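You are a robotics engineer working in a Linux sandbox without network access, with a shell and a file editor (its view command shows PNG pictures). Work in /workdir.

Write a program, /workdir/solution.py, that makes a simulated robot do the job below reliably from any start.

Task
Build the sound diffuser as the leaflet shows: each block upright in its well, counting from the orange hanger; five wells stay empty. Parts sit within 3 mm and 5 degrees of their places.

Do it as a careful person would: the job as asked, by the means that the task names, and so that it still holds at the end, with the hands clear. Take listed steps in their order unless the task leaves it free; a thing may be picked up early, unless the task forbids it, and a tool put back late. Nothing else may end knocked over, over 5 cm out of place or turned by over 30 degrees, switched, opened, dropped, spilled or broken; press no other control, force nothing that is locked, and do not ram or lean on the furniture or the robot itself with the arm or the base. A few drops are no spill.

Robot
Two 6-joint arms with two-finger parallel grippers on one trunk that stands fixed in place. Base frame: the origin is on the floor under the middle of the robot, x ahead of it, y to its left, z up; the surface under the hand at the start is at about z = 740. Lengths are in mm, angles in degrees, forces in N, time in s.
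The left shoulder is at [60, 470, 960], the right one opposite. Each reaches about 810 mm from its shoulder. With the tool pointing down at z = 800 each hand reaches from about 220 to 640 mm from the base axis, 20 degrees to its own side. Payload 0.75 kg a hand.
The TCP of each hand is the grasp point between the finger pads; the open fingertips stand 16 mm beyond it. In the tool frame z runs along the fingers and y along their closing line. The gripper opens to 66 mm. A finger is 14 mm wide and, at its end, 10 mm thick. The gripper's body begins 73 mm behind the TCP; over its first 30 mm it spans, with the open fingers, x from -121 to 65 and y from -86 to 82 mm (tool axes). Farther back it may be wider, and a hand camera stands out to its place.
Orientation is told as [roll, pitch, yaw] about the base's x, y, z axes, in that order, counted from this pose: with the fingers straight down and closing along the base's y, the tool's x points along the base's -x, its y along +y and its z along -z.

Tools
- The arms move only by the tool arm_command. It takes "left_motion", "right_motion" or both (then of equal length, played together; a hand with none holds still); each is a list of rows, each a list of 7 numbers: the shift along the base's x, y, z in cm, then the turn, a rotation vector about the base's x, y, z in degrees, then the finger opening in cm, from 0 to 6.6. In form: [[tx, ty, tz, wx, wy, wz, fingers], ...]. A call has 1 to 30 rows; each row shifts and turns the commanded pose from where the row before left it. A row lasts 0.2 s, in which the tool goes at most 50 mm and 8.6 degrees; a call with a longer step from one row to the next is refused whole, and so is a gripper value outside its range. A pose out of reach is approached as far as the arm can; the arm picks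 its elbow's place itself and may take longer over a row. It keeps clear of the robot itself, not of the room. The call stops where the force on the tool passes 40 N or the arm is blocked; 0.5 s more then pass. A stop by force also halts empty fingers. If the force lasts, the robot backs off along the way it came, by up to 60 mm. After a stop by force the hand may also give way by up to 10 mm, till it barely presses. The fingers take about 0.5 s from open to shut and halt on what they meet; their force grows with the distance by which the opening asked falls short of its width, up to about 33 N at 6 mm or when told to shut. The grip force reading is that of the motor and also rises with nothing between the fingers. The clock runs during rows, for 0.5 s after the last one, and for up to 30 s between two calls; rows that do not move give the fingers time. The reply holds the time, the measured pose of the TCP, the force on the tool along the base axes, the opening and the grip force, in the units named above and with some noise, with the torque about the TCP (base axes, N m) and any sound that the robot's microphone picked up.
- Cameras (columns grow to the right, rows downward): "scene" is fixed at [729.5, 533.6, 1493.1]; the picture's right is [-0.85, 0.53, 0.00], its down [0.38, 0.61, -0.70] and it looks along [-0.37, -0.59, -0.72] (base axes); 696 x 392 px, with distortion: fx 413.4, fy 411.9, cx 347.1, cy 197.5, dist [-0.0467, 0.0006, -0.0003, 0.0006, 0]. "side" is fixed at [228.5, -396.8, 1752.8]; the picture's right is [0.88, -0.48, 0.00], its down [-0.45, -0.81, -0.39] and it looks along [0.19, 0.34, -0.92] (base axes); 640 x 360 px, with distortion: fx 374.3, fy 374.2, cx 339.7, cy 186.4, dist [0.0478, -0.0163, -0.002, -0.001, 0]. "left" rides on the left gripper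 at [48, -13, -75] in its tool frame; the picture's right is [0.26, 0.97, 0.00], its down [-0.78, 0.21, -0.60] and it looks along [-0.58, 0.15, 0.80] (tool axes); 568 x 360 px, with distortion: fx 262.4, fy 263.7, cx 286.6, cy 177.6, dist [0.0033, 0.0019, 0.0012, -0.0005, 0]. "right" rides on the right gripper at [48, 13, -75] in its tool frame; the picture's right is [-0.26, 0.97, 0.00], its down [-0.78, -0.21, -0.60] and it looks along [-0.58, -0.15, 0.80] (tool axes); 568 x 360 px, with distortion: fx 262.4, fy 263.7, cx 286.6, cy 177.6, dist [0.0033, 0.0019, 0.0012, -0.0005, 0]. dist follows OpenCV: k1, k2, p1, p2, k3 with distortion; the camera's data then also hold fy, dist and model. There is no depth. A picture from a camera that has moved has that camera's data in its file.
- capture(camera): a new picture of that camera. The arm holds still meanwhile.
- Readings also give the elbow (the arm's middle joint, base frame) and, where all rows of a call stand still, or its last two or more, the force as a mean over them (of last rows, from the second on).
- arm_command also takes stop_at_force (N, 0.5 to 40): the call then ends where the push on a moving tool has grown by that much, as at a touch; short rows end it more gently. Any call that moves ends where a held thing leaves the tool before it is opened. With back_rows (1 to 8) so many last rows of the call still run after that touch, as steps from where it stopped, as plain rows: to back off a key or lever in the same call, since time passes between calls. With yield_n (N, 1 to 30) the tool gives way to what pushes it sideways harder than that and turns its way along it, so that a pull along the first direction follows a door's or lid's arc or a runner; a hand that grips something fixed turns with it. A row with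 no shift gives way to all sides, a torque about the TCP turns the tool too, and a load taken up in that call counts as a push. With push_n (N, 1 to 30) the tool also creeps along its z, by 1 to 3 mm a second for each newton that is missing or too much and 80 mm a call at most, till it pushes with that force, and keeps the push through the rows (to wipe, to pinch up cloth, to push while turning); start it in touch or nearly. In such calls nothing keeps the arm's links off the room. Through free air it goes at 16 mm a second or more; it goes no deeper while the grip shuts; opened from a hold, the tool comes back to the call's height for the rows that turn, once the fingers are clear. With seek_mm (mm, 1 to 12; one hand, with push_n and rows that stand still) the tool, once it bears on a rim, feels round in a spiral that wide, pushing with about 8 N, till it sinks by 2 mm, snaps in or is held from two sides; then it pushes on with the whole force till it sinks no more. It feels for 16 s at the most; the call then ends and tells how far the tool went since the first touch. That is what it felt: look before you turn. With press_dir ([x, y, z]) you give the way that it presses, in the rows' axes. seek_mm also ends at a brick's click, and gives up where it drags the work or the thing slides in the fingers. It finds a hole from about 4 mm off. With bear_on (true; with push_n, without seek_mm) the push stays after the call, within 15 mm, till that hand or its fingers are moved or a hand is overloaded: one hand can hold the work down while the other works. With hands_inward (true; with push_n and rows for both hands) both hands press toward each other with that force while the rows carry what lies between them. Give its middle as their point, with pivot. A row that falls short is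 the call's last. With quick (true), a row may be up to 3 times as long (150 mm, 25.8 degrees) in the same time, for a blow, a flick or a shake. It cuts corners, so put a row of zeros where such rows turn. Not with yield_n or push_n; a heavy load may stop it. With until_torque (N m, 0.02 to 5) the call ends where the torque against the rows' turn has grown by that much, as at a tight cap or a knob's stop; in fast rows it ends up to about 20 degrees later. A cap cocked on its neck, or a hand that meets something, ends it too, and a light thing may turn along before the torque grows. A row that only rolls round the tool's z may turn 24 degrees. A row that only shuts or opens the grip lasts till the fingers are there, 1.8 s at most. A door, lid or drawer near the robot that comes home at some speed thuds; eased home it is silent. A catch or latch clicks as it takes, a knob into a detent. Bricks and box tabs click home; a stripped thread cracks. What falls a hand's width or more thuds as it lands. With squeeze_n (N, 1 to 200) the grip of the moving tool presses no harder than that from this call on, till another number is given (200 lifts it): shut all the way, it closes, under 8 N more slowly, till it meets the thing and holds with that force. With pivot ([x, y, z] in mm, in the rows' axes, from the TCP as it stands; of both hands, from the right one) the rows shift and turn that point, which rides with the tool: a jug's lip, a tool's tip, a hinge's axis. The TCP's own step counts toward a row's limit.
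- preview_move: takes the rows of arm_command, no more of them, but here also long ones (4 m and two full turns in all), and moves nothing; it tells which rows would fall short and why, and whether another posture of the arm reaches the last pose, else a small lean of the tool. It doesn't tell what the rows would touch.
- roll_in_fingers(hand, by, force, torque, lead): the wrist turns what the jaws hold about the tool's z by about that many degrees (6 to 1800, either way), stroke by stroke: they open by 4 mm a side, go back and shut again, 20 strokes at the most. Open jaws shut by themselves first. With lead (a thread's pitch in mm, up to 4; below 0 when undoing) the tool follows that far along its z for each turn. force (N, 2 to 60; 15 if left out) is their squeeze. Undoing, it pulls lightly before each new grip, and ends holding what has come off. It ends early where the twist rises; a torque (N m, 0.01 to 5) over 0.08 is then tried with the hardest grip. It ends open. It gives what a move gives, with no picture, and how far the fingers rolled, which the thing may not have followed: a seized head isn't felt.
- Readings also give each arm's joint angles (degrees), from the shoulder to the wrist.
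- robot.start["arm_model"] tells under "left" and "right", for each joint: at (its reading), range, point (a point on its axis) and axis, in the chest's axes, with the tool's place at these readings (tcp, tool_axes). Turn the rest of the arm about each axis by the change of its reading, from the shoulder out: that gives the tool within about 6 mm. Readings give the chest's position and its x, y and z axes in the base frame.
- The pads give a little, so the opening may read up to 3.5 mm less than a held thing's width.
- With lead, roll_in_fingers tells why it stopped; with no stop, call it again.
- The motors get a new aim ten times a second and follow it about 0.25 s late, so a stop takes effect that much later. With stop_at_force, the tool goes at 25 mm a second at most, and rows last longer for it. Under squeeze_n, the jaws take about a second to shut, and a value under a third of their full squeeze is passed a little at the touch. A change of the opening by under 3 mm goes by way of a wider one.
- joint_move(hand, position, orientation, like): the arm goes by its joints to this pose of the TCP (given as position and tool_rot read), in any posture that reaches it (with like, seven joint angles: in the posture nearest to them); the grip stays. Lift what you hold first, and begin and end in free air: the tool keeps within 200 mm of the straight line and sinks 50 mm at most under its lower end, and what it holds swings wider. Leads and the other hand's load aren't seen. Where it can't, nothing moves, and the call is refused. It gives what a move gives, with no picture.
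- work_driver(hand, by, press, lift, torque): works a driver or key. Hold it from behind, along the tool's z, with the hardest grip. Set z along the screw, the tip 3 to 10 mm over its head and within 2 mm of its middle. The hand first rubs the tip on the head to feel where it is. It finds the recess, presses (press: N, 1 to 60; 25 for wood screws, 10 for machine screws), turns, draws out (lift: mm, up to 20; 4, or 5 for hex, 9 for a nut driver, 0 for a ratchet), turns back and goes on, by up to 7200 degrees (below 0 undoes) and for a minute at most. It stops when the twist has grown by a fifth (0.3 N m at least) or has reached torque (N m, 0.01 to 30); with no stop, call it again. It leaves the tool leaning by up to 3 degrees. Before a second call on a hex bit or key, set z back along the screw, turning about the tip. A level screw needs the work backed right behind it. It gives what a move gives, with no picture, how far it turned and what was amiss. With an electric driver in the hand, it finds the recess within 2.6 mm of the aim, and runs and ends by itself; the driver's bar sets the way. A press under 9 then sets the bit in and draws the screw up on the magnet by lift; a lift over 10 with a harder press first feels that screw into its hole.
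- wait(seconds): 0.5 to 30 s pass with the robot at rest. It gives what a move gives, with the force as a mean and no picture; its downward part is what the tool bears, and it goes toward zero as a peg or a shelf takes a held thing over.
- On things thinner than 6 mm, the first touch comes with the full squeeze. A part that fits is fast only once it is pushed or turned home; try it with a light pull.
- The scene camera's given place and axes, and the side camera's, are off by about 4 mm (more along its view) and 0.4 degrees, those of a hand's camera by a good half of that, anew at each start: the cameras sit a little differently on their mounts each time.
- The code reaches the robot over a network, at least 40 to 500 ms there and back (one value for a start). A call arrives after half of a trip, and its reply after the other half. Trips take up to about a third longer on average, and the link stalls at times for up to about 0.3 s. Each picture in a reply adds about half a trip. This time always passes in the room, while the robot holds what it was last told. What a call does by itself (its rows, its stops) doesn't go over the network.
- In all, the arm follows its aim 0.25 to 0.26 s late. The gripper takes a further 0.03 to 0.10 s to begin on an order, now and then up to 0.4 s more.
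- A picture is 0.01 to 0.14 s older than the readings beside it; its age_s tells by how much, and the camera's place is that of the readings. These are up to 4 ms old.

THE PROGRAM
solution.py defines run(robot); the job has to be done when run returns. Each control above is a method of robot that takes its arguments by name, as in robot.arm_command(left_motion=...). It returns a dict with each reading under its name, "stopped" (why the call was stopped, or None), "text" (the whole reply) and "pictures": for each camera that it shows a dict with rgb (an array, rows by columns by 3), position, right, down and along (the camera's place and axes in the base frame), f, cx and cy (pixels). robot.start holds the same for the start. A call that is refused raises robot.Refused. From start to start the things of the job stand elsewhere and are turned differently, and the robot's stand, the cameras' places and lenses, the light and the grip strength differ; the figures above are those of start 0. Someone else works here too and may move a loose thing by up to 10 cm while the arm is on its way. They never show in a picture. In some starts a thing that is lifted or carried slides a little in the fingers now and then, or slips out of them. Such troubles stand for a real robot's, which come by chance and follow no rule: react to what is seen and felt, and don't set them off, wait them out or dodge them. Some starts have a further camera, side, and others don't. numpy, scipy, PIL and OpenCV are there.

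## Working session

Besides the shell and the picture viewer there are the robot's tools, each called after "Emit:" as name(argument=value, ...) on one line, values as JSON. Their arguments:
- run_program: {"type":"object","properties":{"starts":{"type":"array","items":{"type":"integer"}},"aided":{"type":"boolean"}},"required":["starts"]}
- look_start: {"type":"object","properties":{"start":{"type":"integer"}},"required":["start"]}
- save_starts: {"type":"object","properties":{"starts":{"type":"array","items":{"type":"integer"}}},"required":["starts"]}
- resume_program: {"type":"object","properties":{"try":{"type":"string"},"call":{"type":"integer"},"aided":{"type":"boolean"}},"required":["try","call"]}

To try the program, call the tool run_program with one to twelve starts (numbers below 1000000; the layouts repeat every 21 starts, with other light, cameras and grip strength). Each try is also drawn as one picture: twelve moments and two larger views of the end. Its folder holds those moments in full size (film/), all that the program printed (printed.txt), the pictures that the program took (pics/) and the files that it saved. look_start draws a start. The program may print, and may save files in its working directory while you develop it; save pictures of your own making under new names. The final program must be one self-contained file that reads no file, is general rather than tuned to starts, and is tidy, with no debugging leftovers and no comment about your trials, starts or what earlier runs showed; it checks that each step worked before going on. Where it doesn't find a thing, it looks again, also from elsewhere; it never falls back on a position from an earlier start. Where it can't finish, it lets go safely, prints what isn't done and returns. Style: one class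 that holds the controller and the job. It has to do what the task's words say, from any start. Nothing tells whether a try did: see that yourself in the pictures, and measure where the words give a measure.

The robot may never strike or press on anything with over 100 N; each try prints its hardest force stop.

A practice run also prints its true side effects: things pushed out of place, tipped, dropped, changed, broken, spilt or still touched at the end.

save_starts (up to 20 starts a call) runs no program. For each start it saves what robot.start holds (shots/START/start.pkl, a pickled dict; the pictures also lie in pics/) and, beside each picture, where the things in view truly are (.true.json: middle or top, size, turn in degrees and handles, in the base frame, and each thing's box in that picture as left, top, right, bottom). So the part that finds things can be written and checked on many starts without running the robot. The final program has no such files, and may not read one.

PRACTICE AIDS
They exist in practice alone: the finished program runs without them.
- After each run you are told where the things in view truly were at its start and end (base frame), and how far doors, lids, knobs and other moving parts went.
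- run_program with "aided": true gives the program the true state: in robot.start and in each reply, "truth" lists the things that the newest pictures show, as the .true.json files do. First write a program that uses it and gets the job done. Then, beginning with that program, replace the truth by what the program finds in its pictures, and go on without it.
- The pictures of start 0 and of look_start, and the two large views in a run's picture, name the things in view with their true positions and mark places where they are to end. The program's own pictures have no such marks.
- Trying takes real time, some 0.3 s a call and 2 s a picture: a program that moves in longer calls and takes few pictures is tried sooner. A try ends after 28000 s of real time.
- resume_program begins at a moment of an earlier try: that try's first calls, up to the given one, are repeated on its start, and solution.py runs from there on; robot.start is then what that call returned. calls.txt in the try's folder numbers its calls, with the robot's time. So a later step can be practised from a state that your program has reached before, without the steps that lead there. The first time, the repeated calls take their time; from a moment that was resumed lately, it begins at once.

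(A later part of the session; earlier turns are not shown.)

View /workdir/runs/022_start29/film.png

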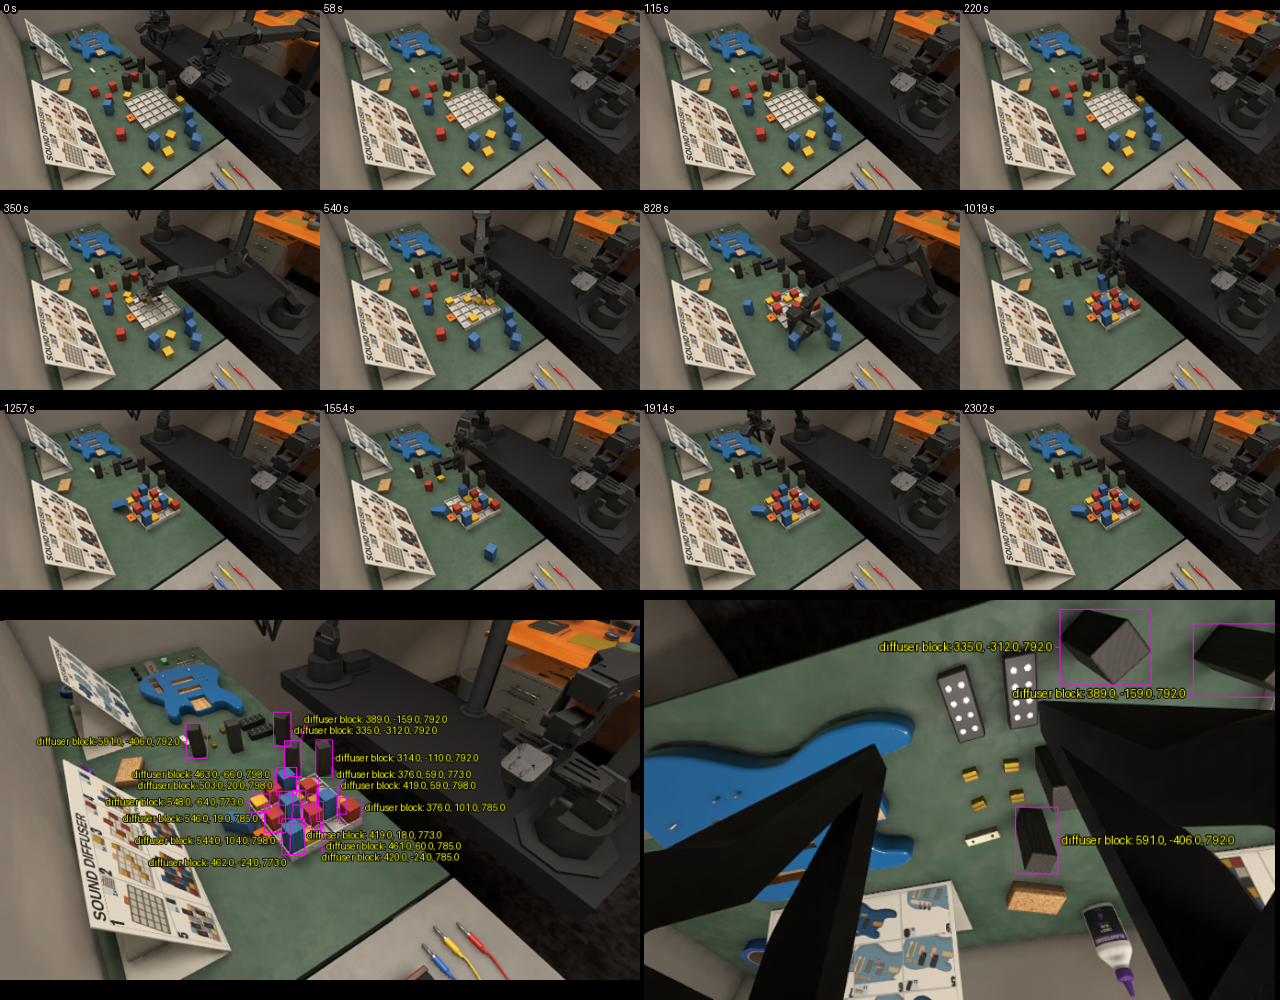

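```bash
cd /workdir; ls; ls dev dev/src; du -sh runs; ls runs; wc -l dev/src/*; cat dev/build.py dev/ed.py
```

```text
dev
pics
runs
shots
solution.py
start0
dev:
__pycache__
allplan.py
ba.py
ba2.py
build.py
cal.pkl
calfit.py
calfit2.py
col.py
core.py
dbg.py
det.py
diag.py
drops.json
dv.py
ed.py
ex.py
far.py
found_0.pkl
found_1.pkl
found_2.pkl
found_20.pkl
found_3.pkl
found_7.pkl
geo1.py
geo2.pkl
geo2.py
ins.py
lib.py
o1.txt
o2.txt
ol.py
plansim.py
pv.py
recal.py
rr.py
sheet.py
sl.py
src
src_ctx2
src_ctx3
src_ctx4
src_ctx5
sv.py
sv2.py
tr1.py
trayloc.py
trays.pkl
truth.pkl
vv.py
ww.py
z.png
z.py

dev/src:
a_geometry.py
b_vision.py
c_class.py
d_job.py
6.1G	runs
002_start1
004_start0
005_start0
006_start0
006_start1
006_start4
007_start0
007_start1
007_start2
007_start20
007_start3
007_start7
008_start1
009_start1
010_start1
011_start1
012_start4
012_start5
012_start6
012_start8
013_start10
013_start11
013_start12
013_start9
014_start13
014_start14
015_start15
015_start16
015_start17
015_start18
016_start17
016_start19
016_start20
016_start9
017_start21
017_start22
017_start30
017_start33
018_start22
019_start22
020_start22
021_start22
021_start23
021_start24
021_start25
021_start26
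021_start27
021_start28
021_start30
022_start29
022_start31
022_start32
022_start34
022_start35
022_start36
022_start37
022_start38
022_start39
022_start40
022_start41
022_start54
  281 dev/src/a_geometry.py
  356 dev/src/b_vision.py
  482 dev/src/c_class.py
  402 dev/src/d_job.py
 1521 total
import glob,sys
src=''.join(open(f).read() for f in sorted(glob.glob('/workdir/dev/src/*.py')))
dev=src.replace('from collections import Counter',"import sys; sys.path.insert(0,'/workdir/dev')\nfrom dbg import trace, keep, dump, servo, Tape\nfrom collections import Counter",1).replace('DiffuserBuilder(robot).build()','DiffuserBuilder(Tape(robot)).build()')
open('/workdir/dev/core.py','w').write(dev)
if 'dev' in sys.argv: open('/workdir/solution.py','w').write(dev)
if 'final' in sys.argv:
    out=''.join(l for l in src.splitlines(True) if '#DBG' not in l)
    while '\n\n\n ' in out: out=out.replace('\n\n\n ','\n\n ')
    open('/workdir/solution.py','w').write(out)
def sub(p,*pairs):
    p='/workdir/dev/src/'+{'a':'a_geometry','b':'b_vision','c':'c_class','d':'d_job'}[p]+'.py'; s=open(p).read()
    for a,b in zip(pairs[::2],pairs[1::2]):
        assert s.count(a)==1,(p,s.count(a),a); s=s.replace(a,b)
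    open(p,'w').write(s)
def cut(p,start,end,new):
    p='/workdir/dev/src/'+{'a':'a_geometry','b':'b_vision','c':'c_class','d':'d_job'}[p]+'.py'; s=open(p).read()
    assert s.count(start)==1,(start,s.count(start)); a=s.index(start); b=s.index(end,a+1) if end else len(s)
    open(p,'w').write(s[:a]+new+s[b:])
```

```bash
cd /workdir/dev; cat src/a_geometry.py; sed -n 1,260p src/b_vision.py
```

```text
"""Builds the sound diffuser: twenty blocks go upright into the wells of the frame, as the leaflet shows.

Each arm is calibrated on the frame's lattice with its own camera, so all places are known relative to the frame.
Lengths are in mm and angles in degrees; poses are 4 x 4 matrices.
"""
from collections import Counter
from functools import partial
from itertools import product
from types import SimpleNamespace as Record

import cv2
import numpy as np
from scipy.ndimage import gaussian_filter1d
from scipy.optimize import least_squares
from scipy.spatial.transform import Rotation

# The job: colours in the leaflet's order, and its plan from above, the hanger's row first.
HEIGHT = {'yellow': 30.0, 'red': 55.0, 'blue': 80.0, 'black': 105.0}
PLAN = (('blue', None, 'red', 'black', 'yellow'),
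        ('yellow', 'black', 'blue', None, 'red'),
        ('black', 'red', None, 'yellow', 'blue'),
        (None, 'blue', 'yellow', 'red', 'black'),
        ('red', 'yellow', 'black', 'blue', None))
WELLS = {colour: [(row, line.index(colour)) for row, line in enumerate(PLAN)] for colour in HEIGHT}
WIDTH, ROUNDING, SHRINK = 38.0, 2.0, 0.2
PITCH, WALL, DEPTH = 42.2, 3.0, 11.0
TABLE, RIM = 740.0, 769.0

# Every body is a box known by its colour: the blocks, the frame, its hanger, and the robot's stand with room round it.
SIZE = {'white': (214, 214, 29), 'orange': (24, 42, 29), 'grey': (600, 1200, 160),
        **{colour: (WIDTH, WIDTH, height) for colour, height in HEIGHT.items()}}
FRAME_PARTS = {'white': (0, 0, -14.5), 'orange': (119, 0, -14.5)}
STAND = (-100, 0, 775)

# Hands and their loads travel above this height.
FLOOR = 880.0

# A block enters its well lowest corner first: how it leans, how far back from the well's corner it starts, how deep it dips,
# and how far it is twisted to and fro as it goes in.
LEAN, SET_BACK, DIP, TWIST = 6.0, 2.2, 2.3, 2.2

# How often the job is taken up again after a trouble, and how many moves it may take each time.
TROUBLES, MOVES = 16, 60
TROUBLES = 7  #DBG

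# The map of the table.
CELL = 4.0
GRID = np.stack(np.meshgrid(np.arange(200, 1000, CELL), np.arange(-700, 700, CELL), [TABLE], indexing='ij'), -1)[:, :, 0]

# The robot.
SIDE = {'left': -1, 'right': 1}
UPPER_ARM, FOREARM, HAND = np.array([60.0, 0.0, 300.0]), 300.0, 199.7
REACH = 603.5
OPEN, AJAR, SHUT = 66.0, 54.0, 28.0
DOWN = np.diag([-1.0, 1.0, -1.0])
FINGER = np.array([(x, y, z) for z, xs, ys in ((16, (-5, 5), (0, 5)), (-35, (-18, 19), (0, 24)), (-55, (-20, 28), (0, 27)))
                   for x in xs for y in ys], float)
# For keeping clear: sections through a finger (z, x from, x to, thickness), and boxes round the rail, two cameras and the wrist.
FINGER_SECTIONS = ((16, -7, 7, 10), (0, -10, 10, 14), (-17, -14, 15, 19), (-35, -19, 20, 24), (-73, -24, 32, 28))
HAND_BOXES = (((-27, 27), (-88, 88), (-106, -71)), ((25, 66), (-29, 29), (-106, -71)),
              ((-124, -25), (-30, 30), (-160, -88)), ((-40, 40), (-48, 48), (-240, -100)))
# Spread of an arm's errors: joint offsets, bending per N m, place and lean of its foot, camera place and turn on its mount.
ERROR_SPREAD = np.r_[[4.0] * 6, [0.6] * 4, [12.0] * 3, [0.6] * 2, 2.0, 2.0, 5.0, [0.25] * 3]

# How far each soft joint's order must lead it: per N m of gravity, and against friction.
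SAG = np.array([0, -0.21, -0.25, -0.75, -0.35, 0])
FRICTION = np.array([0.3, 0.7, 0.42, 0.13, 0.1, 0.32])

# Postures for looking at the frame: heading toward the other arm's side, tilt and height of the TCP.
CALIBRATION = ((45, 0, 1010), (45, -18, 990), (0, 0, 960), (-30, 10, 930), (0, 30, 915), (20, -10, 910), (45, 35, 950),
               (45, 15, 905), (90, 30, 915), (90, 0, 960), (120, 0, 920), (70, -10, 905))

# Looks over the table: ahead of the frame, toward the arm's own side, heading toward the other side, tilt.
SURVEY = ((-150, 50, 15, 5), (-130, 130, 80, -5), (-150, 280, 0, 0), (-110, 330, -55, 0), (40, 300, -45, 0), (170, 330, 0, 0),
          (20, 250, 40, -10), (180, 130, 20, 5))

# Looks at the frame past a held block: heading, tilt and how far to the side of the picture the frame lies.
GLANCES = ((-10, 0, 0.62), (20, 0, 0.62), (90, 0, -0.62), (-35, 5, 0.62), (60, -10, -0.62))

# Looks down between the blocks in the frame: ahead of its middle, toward the arm's own side, heading and tilt.
INSPECTION = ((0, 0, 45, 0), (0, 0, 100, -10), (-42, -42, 150, -15), (42, 42, 150, -15))

# Grips that the planner weighs. A block that well tilted fingers grip askew turns square as they close,
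# which brings far ones within reach.
TILTS = np.r_[-50:-20:10, -20:45:5, 45:63:2.5, 65, 70]
SKEWS = (0, -10, 10, -20, 20)

# What it charges for setting a block down on the way, moving another one aside, a degree of skew, and a way in that has failed.
RELAY_COST, BLOCKER_COST, SKEW_COST, SNAG_COST = 2.0, 2.6, 0.07, 1.5

# Doubt about a block's pose along and about its own axes.
STANDING = (8, 8, 0.5, 0.01, 0.01, 15)
FALLEN = (8, 8, 8, 10, 10, 10)
GRIPPED = (4, 2, 2, 0.2, 0.3, 0.5)
HELD = (2, 0.3, 2, 0.2, 1.8, 0.3)
SEATED = (1.5, 1.5, 5, 3, 3, 2)

# The turns that leave a block as it is.
SYMMETRIES = np.array([[[cos, -sin * flip, 0, 0], [sin, cos * flip, 0, 0], [0, 0, flip, 0], [0, 0, 0, 1]]
                       for flip in (1, -1) for cos, sin in ((1, 0), (0, 1), (-1, 0), (0, -1))], float)

MAT, OTHER, HIDDEN = 0, 5, 6
LABEL = {colour: index + 1 for index, colour in enumerate(HEIGHT)}


# ---------------------------------------------------------------------------------------------------- geometry

def spin(axis, angle):
    """Rotation matrices about a coordinate axis."""
    angle = np.radians(angle)
    i, j = (axis + 1) % 3, (axis + 2) % 3
    rot = np.zeros(np.shape(angle) + (3, 3))
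    rot[..., axis, axis] = 1
    rot[..., i, i] = rot[..., j, j] = np.cos(angle)
    rot[..., j, i] = np.sin(angle)
    rot[..., i, j] = -np.sin(angle)
    return rot


def pose(place=(0, 0, 0), rot=np.eye(3)):
    out = np.zeros(np.broadcast_shapes(np.shape(place)[:-1], rot.shape[:-2]) + (4, 4))
    out[..., :3, :3], out[..., :3, 3], out[..., 3, 3] = rot, place, 1
    return out


def twist_pose(twist):
    """Pose from a shift and a rotation vector."""
    twist = np.asarray(twist, float)
    return pose(twist[..., :3], Rotation.from_rotvec(np.radians(twist[..., 3:])).as_matrix())


def pose_twist(frame):
    return np.concatenate([frame[..., :3, 3], np.degrees(Rotation.from_matrix(frame[..., :3, :3]).as_rotvec())], -1)


def inv(frame):
    rot = np.swapaxes(frame[..., :3, :3], -1, -2)
    return pose(-(rot @ frame[..., :3, 3:])[..., 0], rot)


def carry(frame, points):
    return np.asarray(points, float) @ np.swapaxes(frame[..., :3, :3], -1, -2) + frame[..., None, :3, 3]


def raised(frame, height):
    return pose(np.multiply.outer(height, (0, 0, 1))) @ frame


def tool_rot(yaw, tilt):
    """Fingers closing on a level line and leaning by tilt toward the heading yaw."""
    return spin(2, yaw) @ spin(1, -np.asarray(tilt, float)) @ DOWN


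def between(start, end, share):
    """Poses on the straight way from start to end."""
    turn = Rotation.from_matrix(end[:3, :3] @ start[:3, :3].T).as_rotvec()
    return pose(start[:3, 3] + share[:, None] * (end[:3, 3] - start[:3, 3]),
                Rotation.from_rotvec(share[:, None] * turn).as_matrix() @ start[:3, :3])


def eased(count):
    return (1 - np.cos(np.pi * np.arange(1, count + 1) / count)) / 2


def grasp(colour, tilt):
    """Pose of the tool in an upright block's frame, gripping its top above the next lower colour."""
    depth = 15.0 if colour == 'yellow' else 20.0
    cos, sin = np.cos(np.radians(tilt)), np.sin(np.radians(tilt))
    back = 7 * sin + np.clip(0.6 * (np.asarray(tilt) - 30), 0, 9)
    return pose(np.stack([-back, 0 * back, HEIGHT[colour] / 2 - depth + 16 * cos + 6 * abs(sin)], -1), tool_rot(0, tilt))


def heading(frame):
    return np.degrees(np.arctan2(frame[..., 1, 0], frame[..., 0, 0]))


def box_corners(half):
    return np.array(list(product((-1, 1), repeat=3))) * half


def half_size(colour):
    return np.array(SIZE[colour]) / 2


def corners_of(block):
    return carry(block.pose, box_corners(half_size(block.colour)))


def in_well(well, colour, quarter=0, corner=(0, 0), back=0.0, depth=DEPTH, lean=0.0):
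    """Pose of a block on the frame, leaning over one lower corner that lies back from its place and depth under the rim."""
    toward = np.r_[corner, 0]
    tip = np.r_[(2 - np.array(well)) * PITCH + np.multiply(corner, WIDTH / 2 - back), -depth]
    return (twist_pose(np.r_[tip, -lean * toward[1], lean * toward[0], 0])
            @ pose((0, 0, HEIGHT[colour] / 2) - toward * WIDTH / 2, spin(2, 90 * np.asarray(quarter))))


def hand_parts(opening):
    """The corners of convex bodies that enclose the hand, in the tool's frame."""
    rings = [[(x, opening / 2 + y, z) for x in xs for y in (0, thick)] for z, *xs, thick in FINGER_SECTIONS]
    finger = np.array([lower + upper for lower, upper in zip(rings, rings[1:])])
    return np.concatenate([finger, finger * [1, -1, 1], [list(product(*box)) for box in HAND_BOXES]])


def box_gaps(tools, parts, boxes, halves):
    """Gap between the hand at each of its poses and each box, at least."""
    local = inv(boxes) @ tools[:, None]
    gaps = np.full(local.shape[:2], 99.0)
    near = np.linalg.norm(local[..., :3, 3] - 80 * local[..., :3, 2], axis=-1) < 190 + np.linalg.norm(halves, axis=1)
    local, half = local[near], halves[near.nonzero()[1], None]
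    points = carry(local, parts.swapaxes(0, 1).reshape(-1, 3)).reshape(len(local), 8, len(parts), 3)
    centre, extent = inv(local)[:, None, :3, 3], half @ abs(local[:, :3, :3])
    gaps[near] = np.max([points.min(1) - half, -half - points.max(1),
                         parts.min(1) - centre - extent, centre - extent - parts.max(1)], axis=(0, 3)).min(1)
    return gaps


# -------------------------------------------------------------------------------------------------- kinematics

def links(q):
    """Joint axes and joint places relative to the shoulder, and the tool's rotation."""
    waist = spin(2, q[..., 0])
    upper = waist @ spin(1, q[..., 1])
    fore = upper @ spin(1, q[..., 2])
    rolled = fore @ spin(2, q[..., 3])
    tool = rolled @ spin(1, q[..., 4]) @ spin(2, q[..., 5])
    elbow = upper @ UPPER_ARM
    wrist = elbow + fore[..., 2] * FOREARM
    axes = np.stack([waist[..., 2], waist[..., 1], waist[..., 1], fore[..., 2], rolled[..., 1], tool[..., 2]], -2)
    return axes, np.stack([0 * elbow, 0 * elbow, elbow, wrist, wrist, wrist], -2), tool


def forward(shoulder, q):
    _, places, tool = links(q)
    return pose(shoulder + places[..., 5, :] + tool[..., 2] * HAND, tool)


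def arm_angles(wrist):
    """Waist, shoulder and elbow angles for a place of the wrist relative to the shoulder, elbow up."""
    upper, kink = np.linalg.norm(UPPER_ARM), np.arctan2(UPPER_ARM[0], UPPER_ARM[2])
    bend = np.arccos(np.clip(((wrist ** 2).sum(-1) - upper ** 2 - FOREARM ** 2) / (2 * upper * FOREARM), -1, 1))
    lean = np.arctan2(np.hypot(wrist[..., 0], wrist[..., 1]), wrist[..., 2])
    lean = lean - np.arctan2(FOREARM * np.sin(bend), upper + FOREARM * np.cos(bend))
    return np.degrees(np.stack([np.arctan2(wrist[..., 1], wrist[..., 0]), lean - kink, bend + kink], -1))


def backward(shoulder, tool):
    q = arm_angles(tool[..., :3, 3] - tool[..., :3, 2] * HAND - shoulder)
    rest = np.swapaxes(spin(2, q[..., 0]) @ spin(1, q[..., 1] + q[..., 2]), -1, -2) @ tool[..., :3, :3]
    wrist = [np.arctan2(rest[..., 1, 2], rest[..., 0, 2]), np.arccos(np.clip(rest[..., 2, 2], -1, 1)),
             np.arctan2(rest[..., 2, 1], -rest[..., 2, 0])]
    return np.concatenate([q, np.degrees(np.stack(wrist, -1))], -1)


def gravity(q, load=0.0):
    """Torque (N m) that the arm's weight and a load (kg) put on each joint."""
    axes, places, tool = links(q)
    elbow, wrist = places[..., 2, :], places[..., 3, :]
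    masses = ((0.8, elbow / 2, 2), (0.75, 0.4 * elbow + 0.6 * wrist, 3), (0.9, wrist + tool @ [-15.0, 0, 90], 6),
              (np.asarray(load)[..., None], wrist + tool[..., 2] * HAND, 6))
    return sum(mass * (np.cross(centre[..., None, :] - places, [0, 0, -9.81e-3]) * axes).sum(-1) * (np.arange(6) < count)
               for mass, centre, count in masses)


def joint_errors(errors, q, load):
    return errors[:6] + np.r_[0, errors[6:10], 0] * gravity(q + errors[:6], load)


def foot(shoulder, errors):
    return twist_pose(np.r_[shoulder + errors[10:13], errors[13:15], 0])


def correction(shoulder, errors, q, load):
    """What takes a pose as the motors read it to the true one."""
    return foot(shoulder, errors) @ forward(0, q + joint_errors(errors, q, load)) @ inv(forward(shoulder, q))


def jacobian(shoulder, q, frame):
    """Twist of a frame that rides on the tool, in its own axes, for one degree of each joint."""
    axes, places, _ = links(q)
    rot = frame[:3, :3]
    return np.r_[(np.radians(np.cross(axes, frame[:3, 3] - shoulder - places)) @ rot).T, (axes @ rot).T]


# ------------------------------------------------------------------------------------------------------ vision

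def camera_pose(picture):
    u, _, vt = np.linalg.svd(np.array([picture['right'], picture['down'], picture['along']], float).T)
    return pose(picture['position'], u @ vt)


def undistorted(picture):
    lens = np.array([[picture['f'], 0, picture['cx']], [0, picture.get('fy', picture['f']), picture['cy']], [0, 0, 1]])
    rgb = np.ascontiguousarray(picture['rgb'])
    maps = cv2.initUndistortRectifyMap(lens, np.array(picture.get('dist', [0] * 5), float), None, lens,
                                       rgb.shape[1::-1], cv2.CV_32FC1)
    return cv2.remap(rgb, *maps, cv2.INTER_CUBIC, borderMode=cv2.BORDER_REPLICATE), lens


def to_pixels(view, local):
    return local[..., :2] / np.maximum(local[..., 2:], 1.0) * np.diag(view.lens)[:2] + view.lens[:2, 2]


def project(view, points):
    return to_pixels(view, (points - view.pose[:3, 3]) @ view.pose[:3, :3])


def sample(image, pixels, outside=None):
    """Interpolated values of an image; with outside, the nearest values and that one beyond the border."""
    flat = np.clip(pixels, -1e4, 1e4).reshape(-1, 2).astype(np.float32)
    padded = np.r_[flat, np.zeros((1024 - len(flat) % 1024, 2), np.float32)].reshape(-1, 1024, 2)
    if outside is None:
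        values = cv2.remap(image, padded, None, cv2.INTER_LINEAR, borderMode=cv2.BORDER_REPLICATE)
    else:
        values = cv2.remap(image, padded, None, cv2.INTER_NEAREST, borderValue=outside)
    return values.reshape((-1,) + image.shape[2:])[:len(flat)].reshape(pixels.shape[:-1] + image.shape[2:])


def on_map(layer, points):
    return sample(layer.astype(np.float32), ((points[..., :2] - GRID[0, 0, :2]) / CELL)[..., ::-1])


def disc(radius):
    return cv2.getStructuringElement(cv2.MORPH_ELLIPSE, (2 * int(radius / CELL) + 1,) * 2)


def paint(image, view, points, value):
    """Fills the outline of a convex body."""
    hull = cv2.convexHull(np.round(np.clip(project(view, points), -2e4, 2e4) * 8).astype(np.int32))
    cv2.fillConvexPoly(image, hull, value, shift=3)


def log_colours(rgb):
    return np.log(cv2.GaussianBlur(rgb.astype(np.float32), (0, 0), 0.8) + 3)


def mat_samples(rgb):
    colours = log_colours(rgb)[::4, ::4].reshape(-1, 3)
    red, green, blue = colours.T
    return colours[(red < green - 0.04) & (blue < green - 0.05) & (green > 3.6) & (green < 5.3)]


def classify(rgb, mat):
    """Labels each pixel by its colour relative to that of the green mat."""
    colours = log_colours(rgb) - mat
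    light = colours[..., 1]
    red, blue = colours[..., 0] - light, colours[..., 2] - light
    labels = np.full(light.shape, OTHER, np.uint8)
    labels[(abs(red) < 0.13) & (abs(blue) < 0.15) & (light < 0.45)] = MAT
    labels[(light < -0.9) | ((red > 0.13) & (blue > -0.15) & (light < 0.05))] = LABEL['black']
    labels[(blue < -0.33) & (red > 0) & (red < 0.6)] = LABEL['yellow']
    labels[(red > 0.6) & (blue > -0.38)] = LABEL['red']
    labels[(blue > 0.25) & (blue > red + 0.2)] = LABEL['blue']
    return labels


def hidden_by(eye, points, blocks):
    """Which points lie behind one of the blocks."""
    hidden = np.zeros(len(points), bool)
    for block in blocks:
        back, half = inv(block.pose), half_size(block.colour) + 1.0
        start = carry(back, [eye])
        way = carry(back, points) - start + 1e-9
        near, far = (-np.sign(way) * half - start) / way, (np.sign(way) * half - start) / way
        hidden |= np.maximum(near.max(1), 0) < np.minimum(far.min(1), 1)
    return hidden


def lattice_edges(eye):
    """Points on the edges of the frame's walls that show from eye, their tangents and their ways toward the dark."""
    axis, line, face, cell, along, low = np.array(list(product(
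        (0, 1), np.arange(-2.5, 3), (-1, 1), range(-2, 3), np.array([-0.28, 0, 0.28]) * PITCH, (0, 1)))).T
    across, tangent = np.eye(3)[axis.astype(int)], np.eye(3)[1 - axis.astype(int)]
    points = across * (line * PITCH + face * WALL / 2)[:, None] + tangent * (cell * PITCH + along)[:, None]
    points[:, 2] = -DEPTH * low
    rise = (eye - points) * DEPTH / (eye - points)[:, 2:]
    out = (rise * across).sum(1) * face
    sharp = np.linalg.norm(eye - points, axis=1) * np.hypot(out, DEPTH) / DEPTH < 280
    floor_shows = (abs(line + 0.1 * face) < 2.5) & (out > 2.5) & (out < 35) & (abs((rise * tangent).sum(1) + along) < 17)
    keep = np.where(low, floor_shows, sharp | (out > 0))
    return points[keep], tangent[keep], (across * (face * (1 - 2 * low))[:, None])[keep], np.ones(keep.sum(), bool)


def block_edges(half, eye):
    """Points on a block's rounded edges that show from eye, their tangents, their ways outward, and which are on the outline."""
    parts = []
    for axis, a, b in product(range(3), (-1, 1), (-1, 1)):
        tangent, first, second = np.roll(np.eye(3), -axis, 0) * [[1], [a], [b]]
        centre = (first + second) * (half - SHRINK - ROUNDING)
        shown = [(eye - centre) @ face > ROUNDING for face in (first, second)]
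        if any(shown):
            bulge = first + second if all(shown) else np.cross(tangent, eye - centre)
            bulge = bulge / np.linalg.norm(bulge) * np.sign(bulge @ (first + second))
            along = np.linspace(3 - half[axis], half[axis] - 3, int(half[axis] / 1.5))[:, None]
            common = np.r_[tangent, first - second if all(shown) else bulge, not all(shown)]
            parts.append(np.c_[centre + ROUNDING * bulge + along * tangent, np.tile(common, (len(along), 1))])
    table = np.concatenate(parts)
    return table[:, :3], table[:, 3:6], table[:, 6:9], table[:, 9] > 0


def edge_sites(view, frame, edges, others):
    """Where a body's edges should be in a picture, leaving out those that are hidden."""
    points, tangents, ways, outline = edges(carry(inv(frame), [view.pose[:3, 3]])[0])
    world = carry(frame, points)
    pixels = project(view, world)
    tangent = project(view, carry(frame, points + 0.5 * tangents)) - pixels
    normal = tangent[:, ::-1] * [-1, 1] / (np.linalg.norm(tangent, axis=1, keepdims=True) + 1e-9)
    normal *= np.sign(((project(view, carry(frame, points + 0.5 * ways)) - pixels) * normal).sum(1, keepdims=True))
    keep = ((world - view.pose[:3, 3]) @ view.pose[:3, 2] > 15) & (sample(view.labels, pixels, HIDDEN) != HIDDEN)
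    keep[keep] = ~hidden_by(view.pose[:3, 3], world[keep], others)
    return points[keep], pixels[keep], normal[keep], outline[keep]


def edge_offsets(image, pixels, normal, reach):
    """Offset and strength of the strongest edge across each site: a fall in a grey image, any step in a coloured one."""
    steps = np.arange(-reach - 1, reach + 1.01, 0.5)
    grid = (pixels[:, None, None] + normal[:, None, None] * steps[:, None, None]
            + (normal[:, ::-1] * [-1, 1])[:, None, None] * np.arange(-2, 3)[:, None])
    slope = -2 * gaussian_filter1d(sample(image, grid).mean(2), 1.2, axis=1, order=1, mode='nearest')
    if slope.ndim == 3:
        slope = np.linalg.norm(slope, axis=2)
    best, rows = slope[:, 2:-2].argmax(1) + 2, np.arange(len(slope))
    before, peak, after = slope[rows, best - 1], slope[rows, best], slope[rows, best + 1]
    offset = steps[best] + 0.5 * np.clip(0.5 * (before - after) / np.minimum(before - 2 * peak + after, -1e-6), -1, 1)
    return offset, peak * ((peak >= before) & (peak >= after))


def align(frame, spread, edges, views, stages, others):
    """Fits a body's pose to its edges in the views.

    spread is the doubt about frame along and about its own axes. Each stage is (one image per view, reach in pixels,
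    strength of a clear edge). Bright things look a little larger than they are, so that is fitted as well.
    """
    prior, back, swell = np.diag(1 / np.r_[spread, 0.5] ** 2), inv(frame), 0.0
    fit = Record(pose=frame, cov=np.diag(np.square(spread)), shown=0, matched=0)
    for images, reach, clear in stages:
        sites, fit.shown, fit.matched = [], 0, 0
        for view, image in zip(views, images):
            points, pixels, normal, outline = edge_sites(view, fit.pose, edges, others)
            use = outline | (image.ndim == 3)
            if use.any():
                offset, strength = edge_offsets(image, pixels[use], normal[use], reach)
                sites.append((view, points[use], normal[use], (pixels[use] * normal[use]).sum(1) + offset,
                              np.minimum(strength / clear, 1) * (strength > clear / 4), outline[use]))
        if not sites:
            return fit
        weight, outline = (np.concatenate([site[k] for site in sites]) for k in (4, 5))
        for _ in range(4):
            frames = fit.pose @ twist_pose(np.r_[np.zeros((1, 6)), 0.01 * np.eye(6)])
            gaps = np.concatenate([found - (project(view, carry(frames, points)) * normal).sum(-1)
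                                   for view, points, normal, found, _, _ in sites], 1)
            gap, slope = gaps[0] - swell * outline, np.c_[(gaps[0] - gaps[1:]).T / 0.01, outline]
            trust = weight / (1 + (4 * gap / reach) ** 2) / 0.6 ** 2
            cov = np.linalg.inv(slope.T @ (slope * trust[:, None]) + prior)
            step = cov @ (slope.T @ (trust * gap) - prior @ np.r_[pose_twist(back @ fit.pose), swell])
            fit.pose, fit.cov, swell = fit.pose @ twist_pose(step[:6]), cov[:6, :6], swell + step[6]
        fit.shown, fit.matched = len(gap), int(((abs(gap) < 0.8) & (weight > 0)).sum())
    return fit


def frame_from_above(view):
    """Best match of the empty frame in a fixed camera's picture: score and pose."""
    cell, span = 2.0, 75
    xs, ys = np.arange(150, 820, cell), np.arange(-450, 450, cell)
    plan = sample(view.rgb.min(2).astype(np.float32), project(view, np.dstack([*np.meshgrid(xs, ys, indexing='ij'),
                                                                              np.full((len(xs), len(ys)), RIM)])))
    grid = np.dstack(np.meshgrid(*[np.arange(-span, span + 1) * cell] * 2, indexing='ij'))
    best = (-1.0, None)
    for yaw in np.arange(-44, 46, 2.0):
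        local = grid @ spin(2, yaw)[:2, :2]
        off_wall = abs(local % PITCH - PITCH / 2).min(2)
        template = (abs(local).max(2) < 2.5 * PITCH + WALL / 2) * (0.6 + np.exp(-off_wall ** 2 / 8))
        _, score, _, (j, i) = cv2.minMaxLoc(cv2.matchTemplate(plan, template.astype(np.float32), cv2.TM_CCOEFF_NORMED))
        if score > best[0]:
            best = (score, pose((xs[i + span], ys[j + span], RIM), spin(2, yaw)))
    return best


def lattice_lines(*places):
    return PITCH * np.array([(place, along)[::order] + (0,) for order, place, along
                             in product((1, -1), places, np.arange(-2.25, 2.5, 0.5))])


def search_lattice(view, frame, cov, blocks, rng):
    """Rough pose of the frame and the blocks in it in a hand's picture, by a narrowing random search within the doubt cov."""
    grey = cv2.GaussianBlur(view.rgb.min(2).astype(np.float32), (0, 0), 0.7)
    ridges = cv2.morphologyEx(grey, cv2.MORPH_TOPHAT, np.ones((9, 9), np.uint8)) * (view.labels == OTHER)
    ridges = np.minimum(ridges / (np.percentile(ridges[view.labels == OTHER], 85) + 1), 1).astype(np.float32)
    pale = (view.labels == OTHER).astype(np.float32) - (view.labels == MAT)
    cues = [(ridges, lattice_lines(*np.arange(-2.5, 3))), (pale, lattice_lines(-2.3, 2.3)), (-pale, lattice_lines(-2.75, 2.75))]
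    cues = [(image, points[~hidden_by(view.pose[:3, 3], carry(frame, points), blocks)]) for image, points in cues]
    for block in blocks:
        top = carry(inv(frame) @ block.pose, box_corners((13, 13, HEIGHT[block.colour] / 2))[1::2])
        cues.append((2 * (view.labels == LABEL[block.colour]).astype(np.float32), top))
    root, eye = np.linalg.cholesky(cov), inv(view.pose)
    best = np.zeros((1, 6))
    for scale, count, keep, blur, share in ((1.2, 4000, 30, 6, 0), (0.3, 100, 30, 3, 1), (0.15, 100, 20, 2, 2),
                                            (0.08, 100, 10, 1.5, 3), (0.04, 100, 3, 1, 4), (0.015, 100, 1, 1, 4)):
        tries = (best[:, None] + scale * rng.normal(size=(len(best), count, 6))).reshape(-1, 6)
        local = eye @ frame @ twist_pose(tries @ root.T)
        scores = [sample(cv2.GaussianBlur(image, (0, 0), blur), to_pixels(view, carry(local, points))).sum(1) for image, points in cues]
        best = tries[np.argsort(0.5 * (tries ** 2).sum(1) - share * scores[0] - sum(scores[1:]))[:keep]]
    return frame @ twist_pose(best[0] @ root.T)


def fit_lattice(view, frame, spread, others):
    grey = [view.rgb.mean(2, dtype=np.float32)]
    return align(frame, spread, lattice_edges, [view], [(grey, reach, 15) for reach in (4, 2.5, 1.5, 1.5)], others)


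def frame_outline_fits(view, frame, blocks):
    """Whether no mat shows within the frame's walls and nothing pale round them, as they would with a lattice a row off."""
    inner, outer = carry(frame, lattice_lines(-2.4, 2.4)), carry(frame, lattice_lines(-3, 3) + [0, 0, TABLE - RIM])
    body = Record(colour='white', pose=frame @ pose(FRAME_PARTS['white']))
    inner, outer = (sample(view.labels, project(view, points[~hidden_by(view.pose[:3, 3], points, hiding)]), HIDDEN)
                    for points, hiding in ((inner, blocks), (outer, blocks + [body])))
    trace('  outline', (inner == MAT).sum(), (outer == OTHER).sum())  #DBG
    return (inner == MAT).sum() < 3 and (outer == OTHER).sum() < 5


def orangeness(views, points):
    """How clearly most pictures show orange at each group of points."""
    colours = np.array([sample(log_colours(view.rgb), project(view, points)) for view in views])
    return np.median((-np.diff(colours)).min(-1), axis=(0, 2))


def outline_votes(block, views, others):
    """How many points on a block's outline the pictures bear out, and how many they speak against."""
    own, agree, deny = LABEL[block.colour], 0, 0.0
    for view in views:
        _, pixels, normal, outline = edge_sites(view, block.pose, partial(block_edges, half_size(block.colour)), others)
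        inner, outer = (sample(view.labels, (pixels + step * normal)[outline], HIDDEN) for step in (-2.5, 2.5))
        agree += ((inner == own) & (outer != own)).sum()
        deny += ((inner == MAT) | (inner == OTHER)).sum() + 0.3 * ((inner != HIDDEN) & ((inner != own) | (outer == own))).sum()
    return agree, deny


def fit_block(block, spread, views, others, reaches=(6, 3)):
    """Fits a block to its colour's outline within these reaches, then to its edges; sure tells if the pictures bear it out."""
    half, own = half_size(block.colour), LABEL[block.colour]
    masks = [cv2.GaussianBlur((view.labels == own).astype(np.float32), (0, 0), 0.7) for view in views]
    colours = [np.sqrt(view.rgb.astype(np.float32)) for view in views]
```

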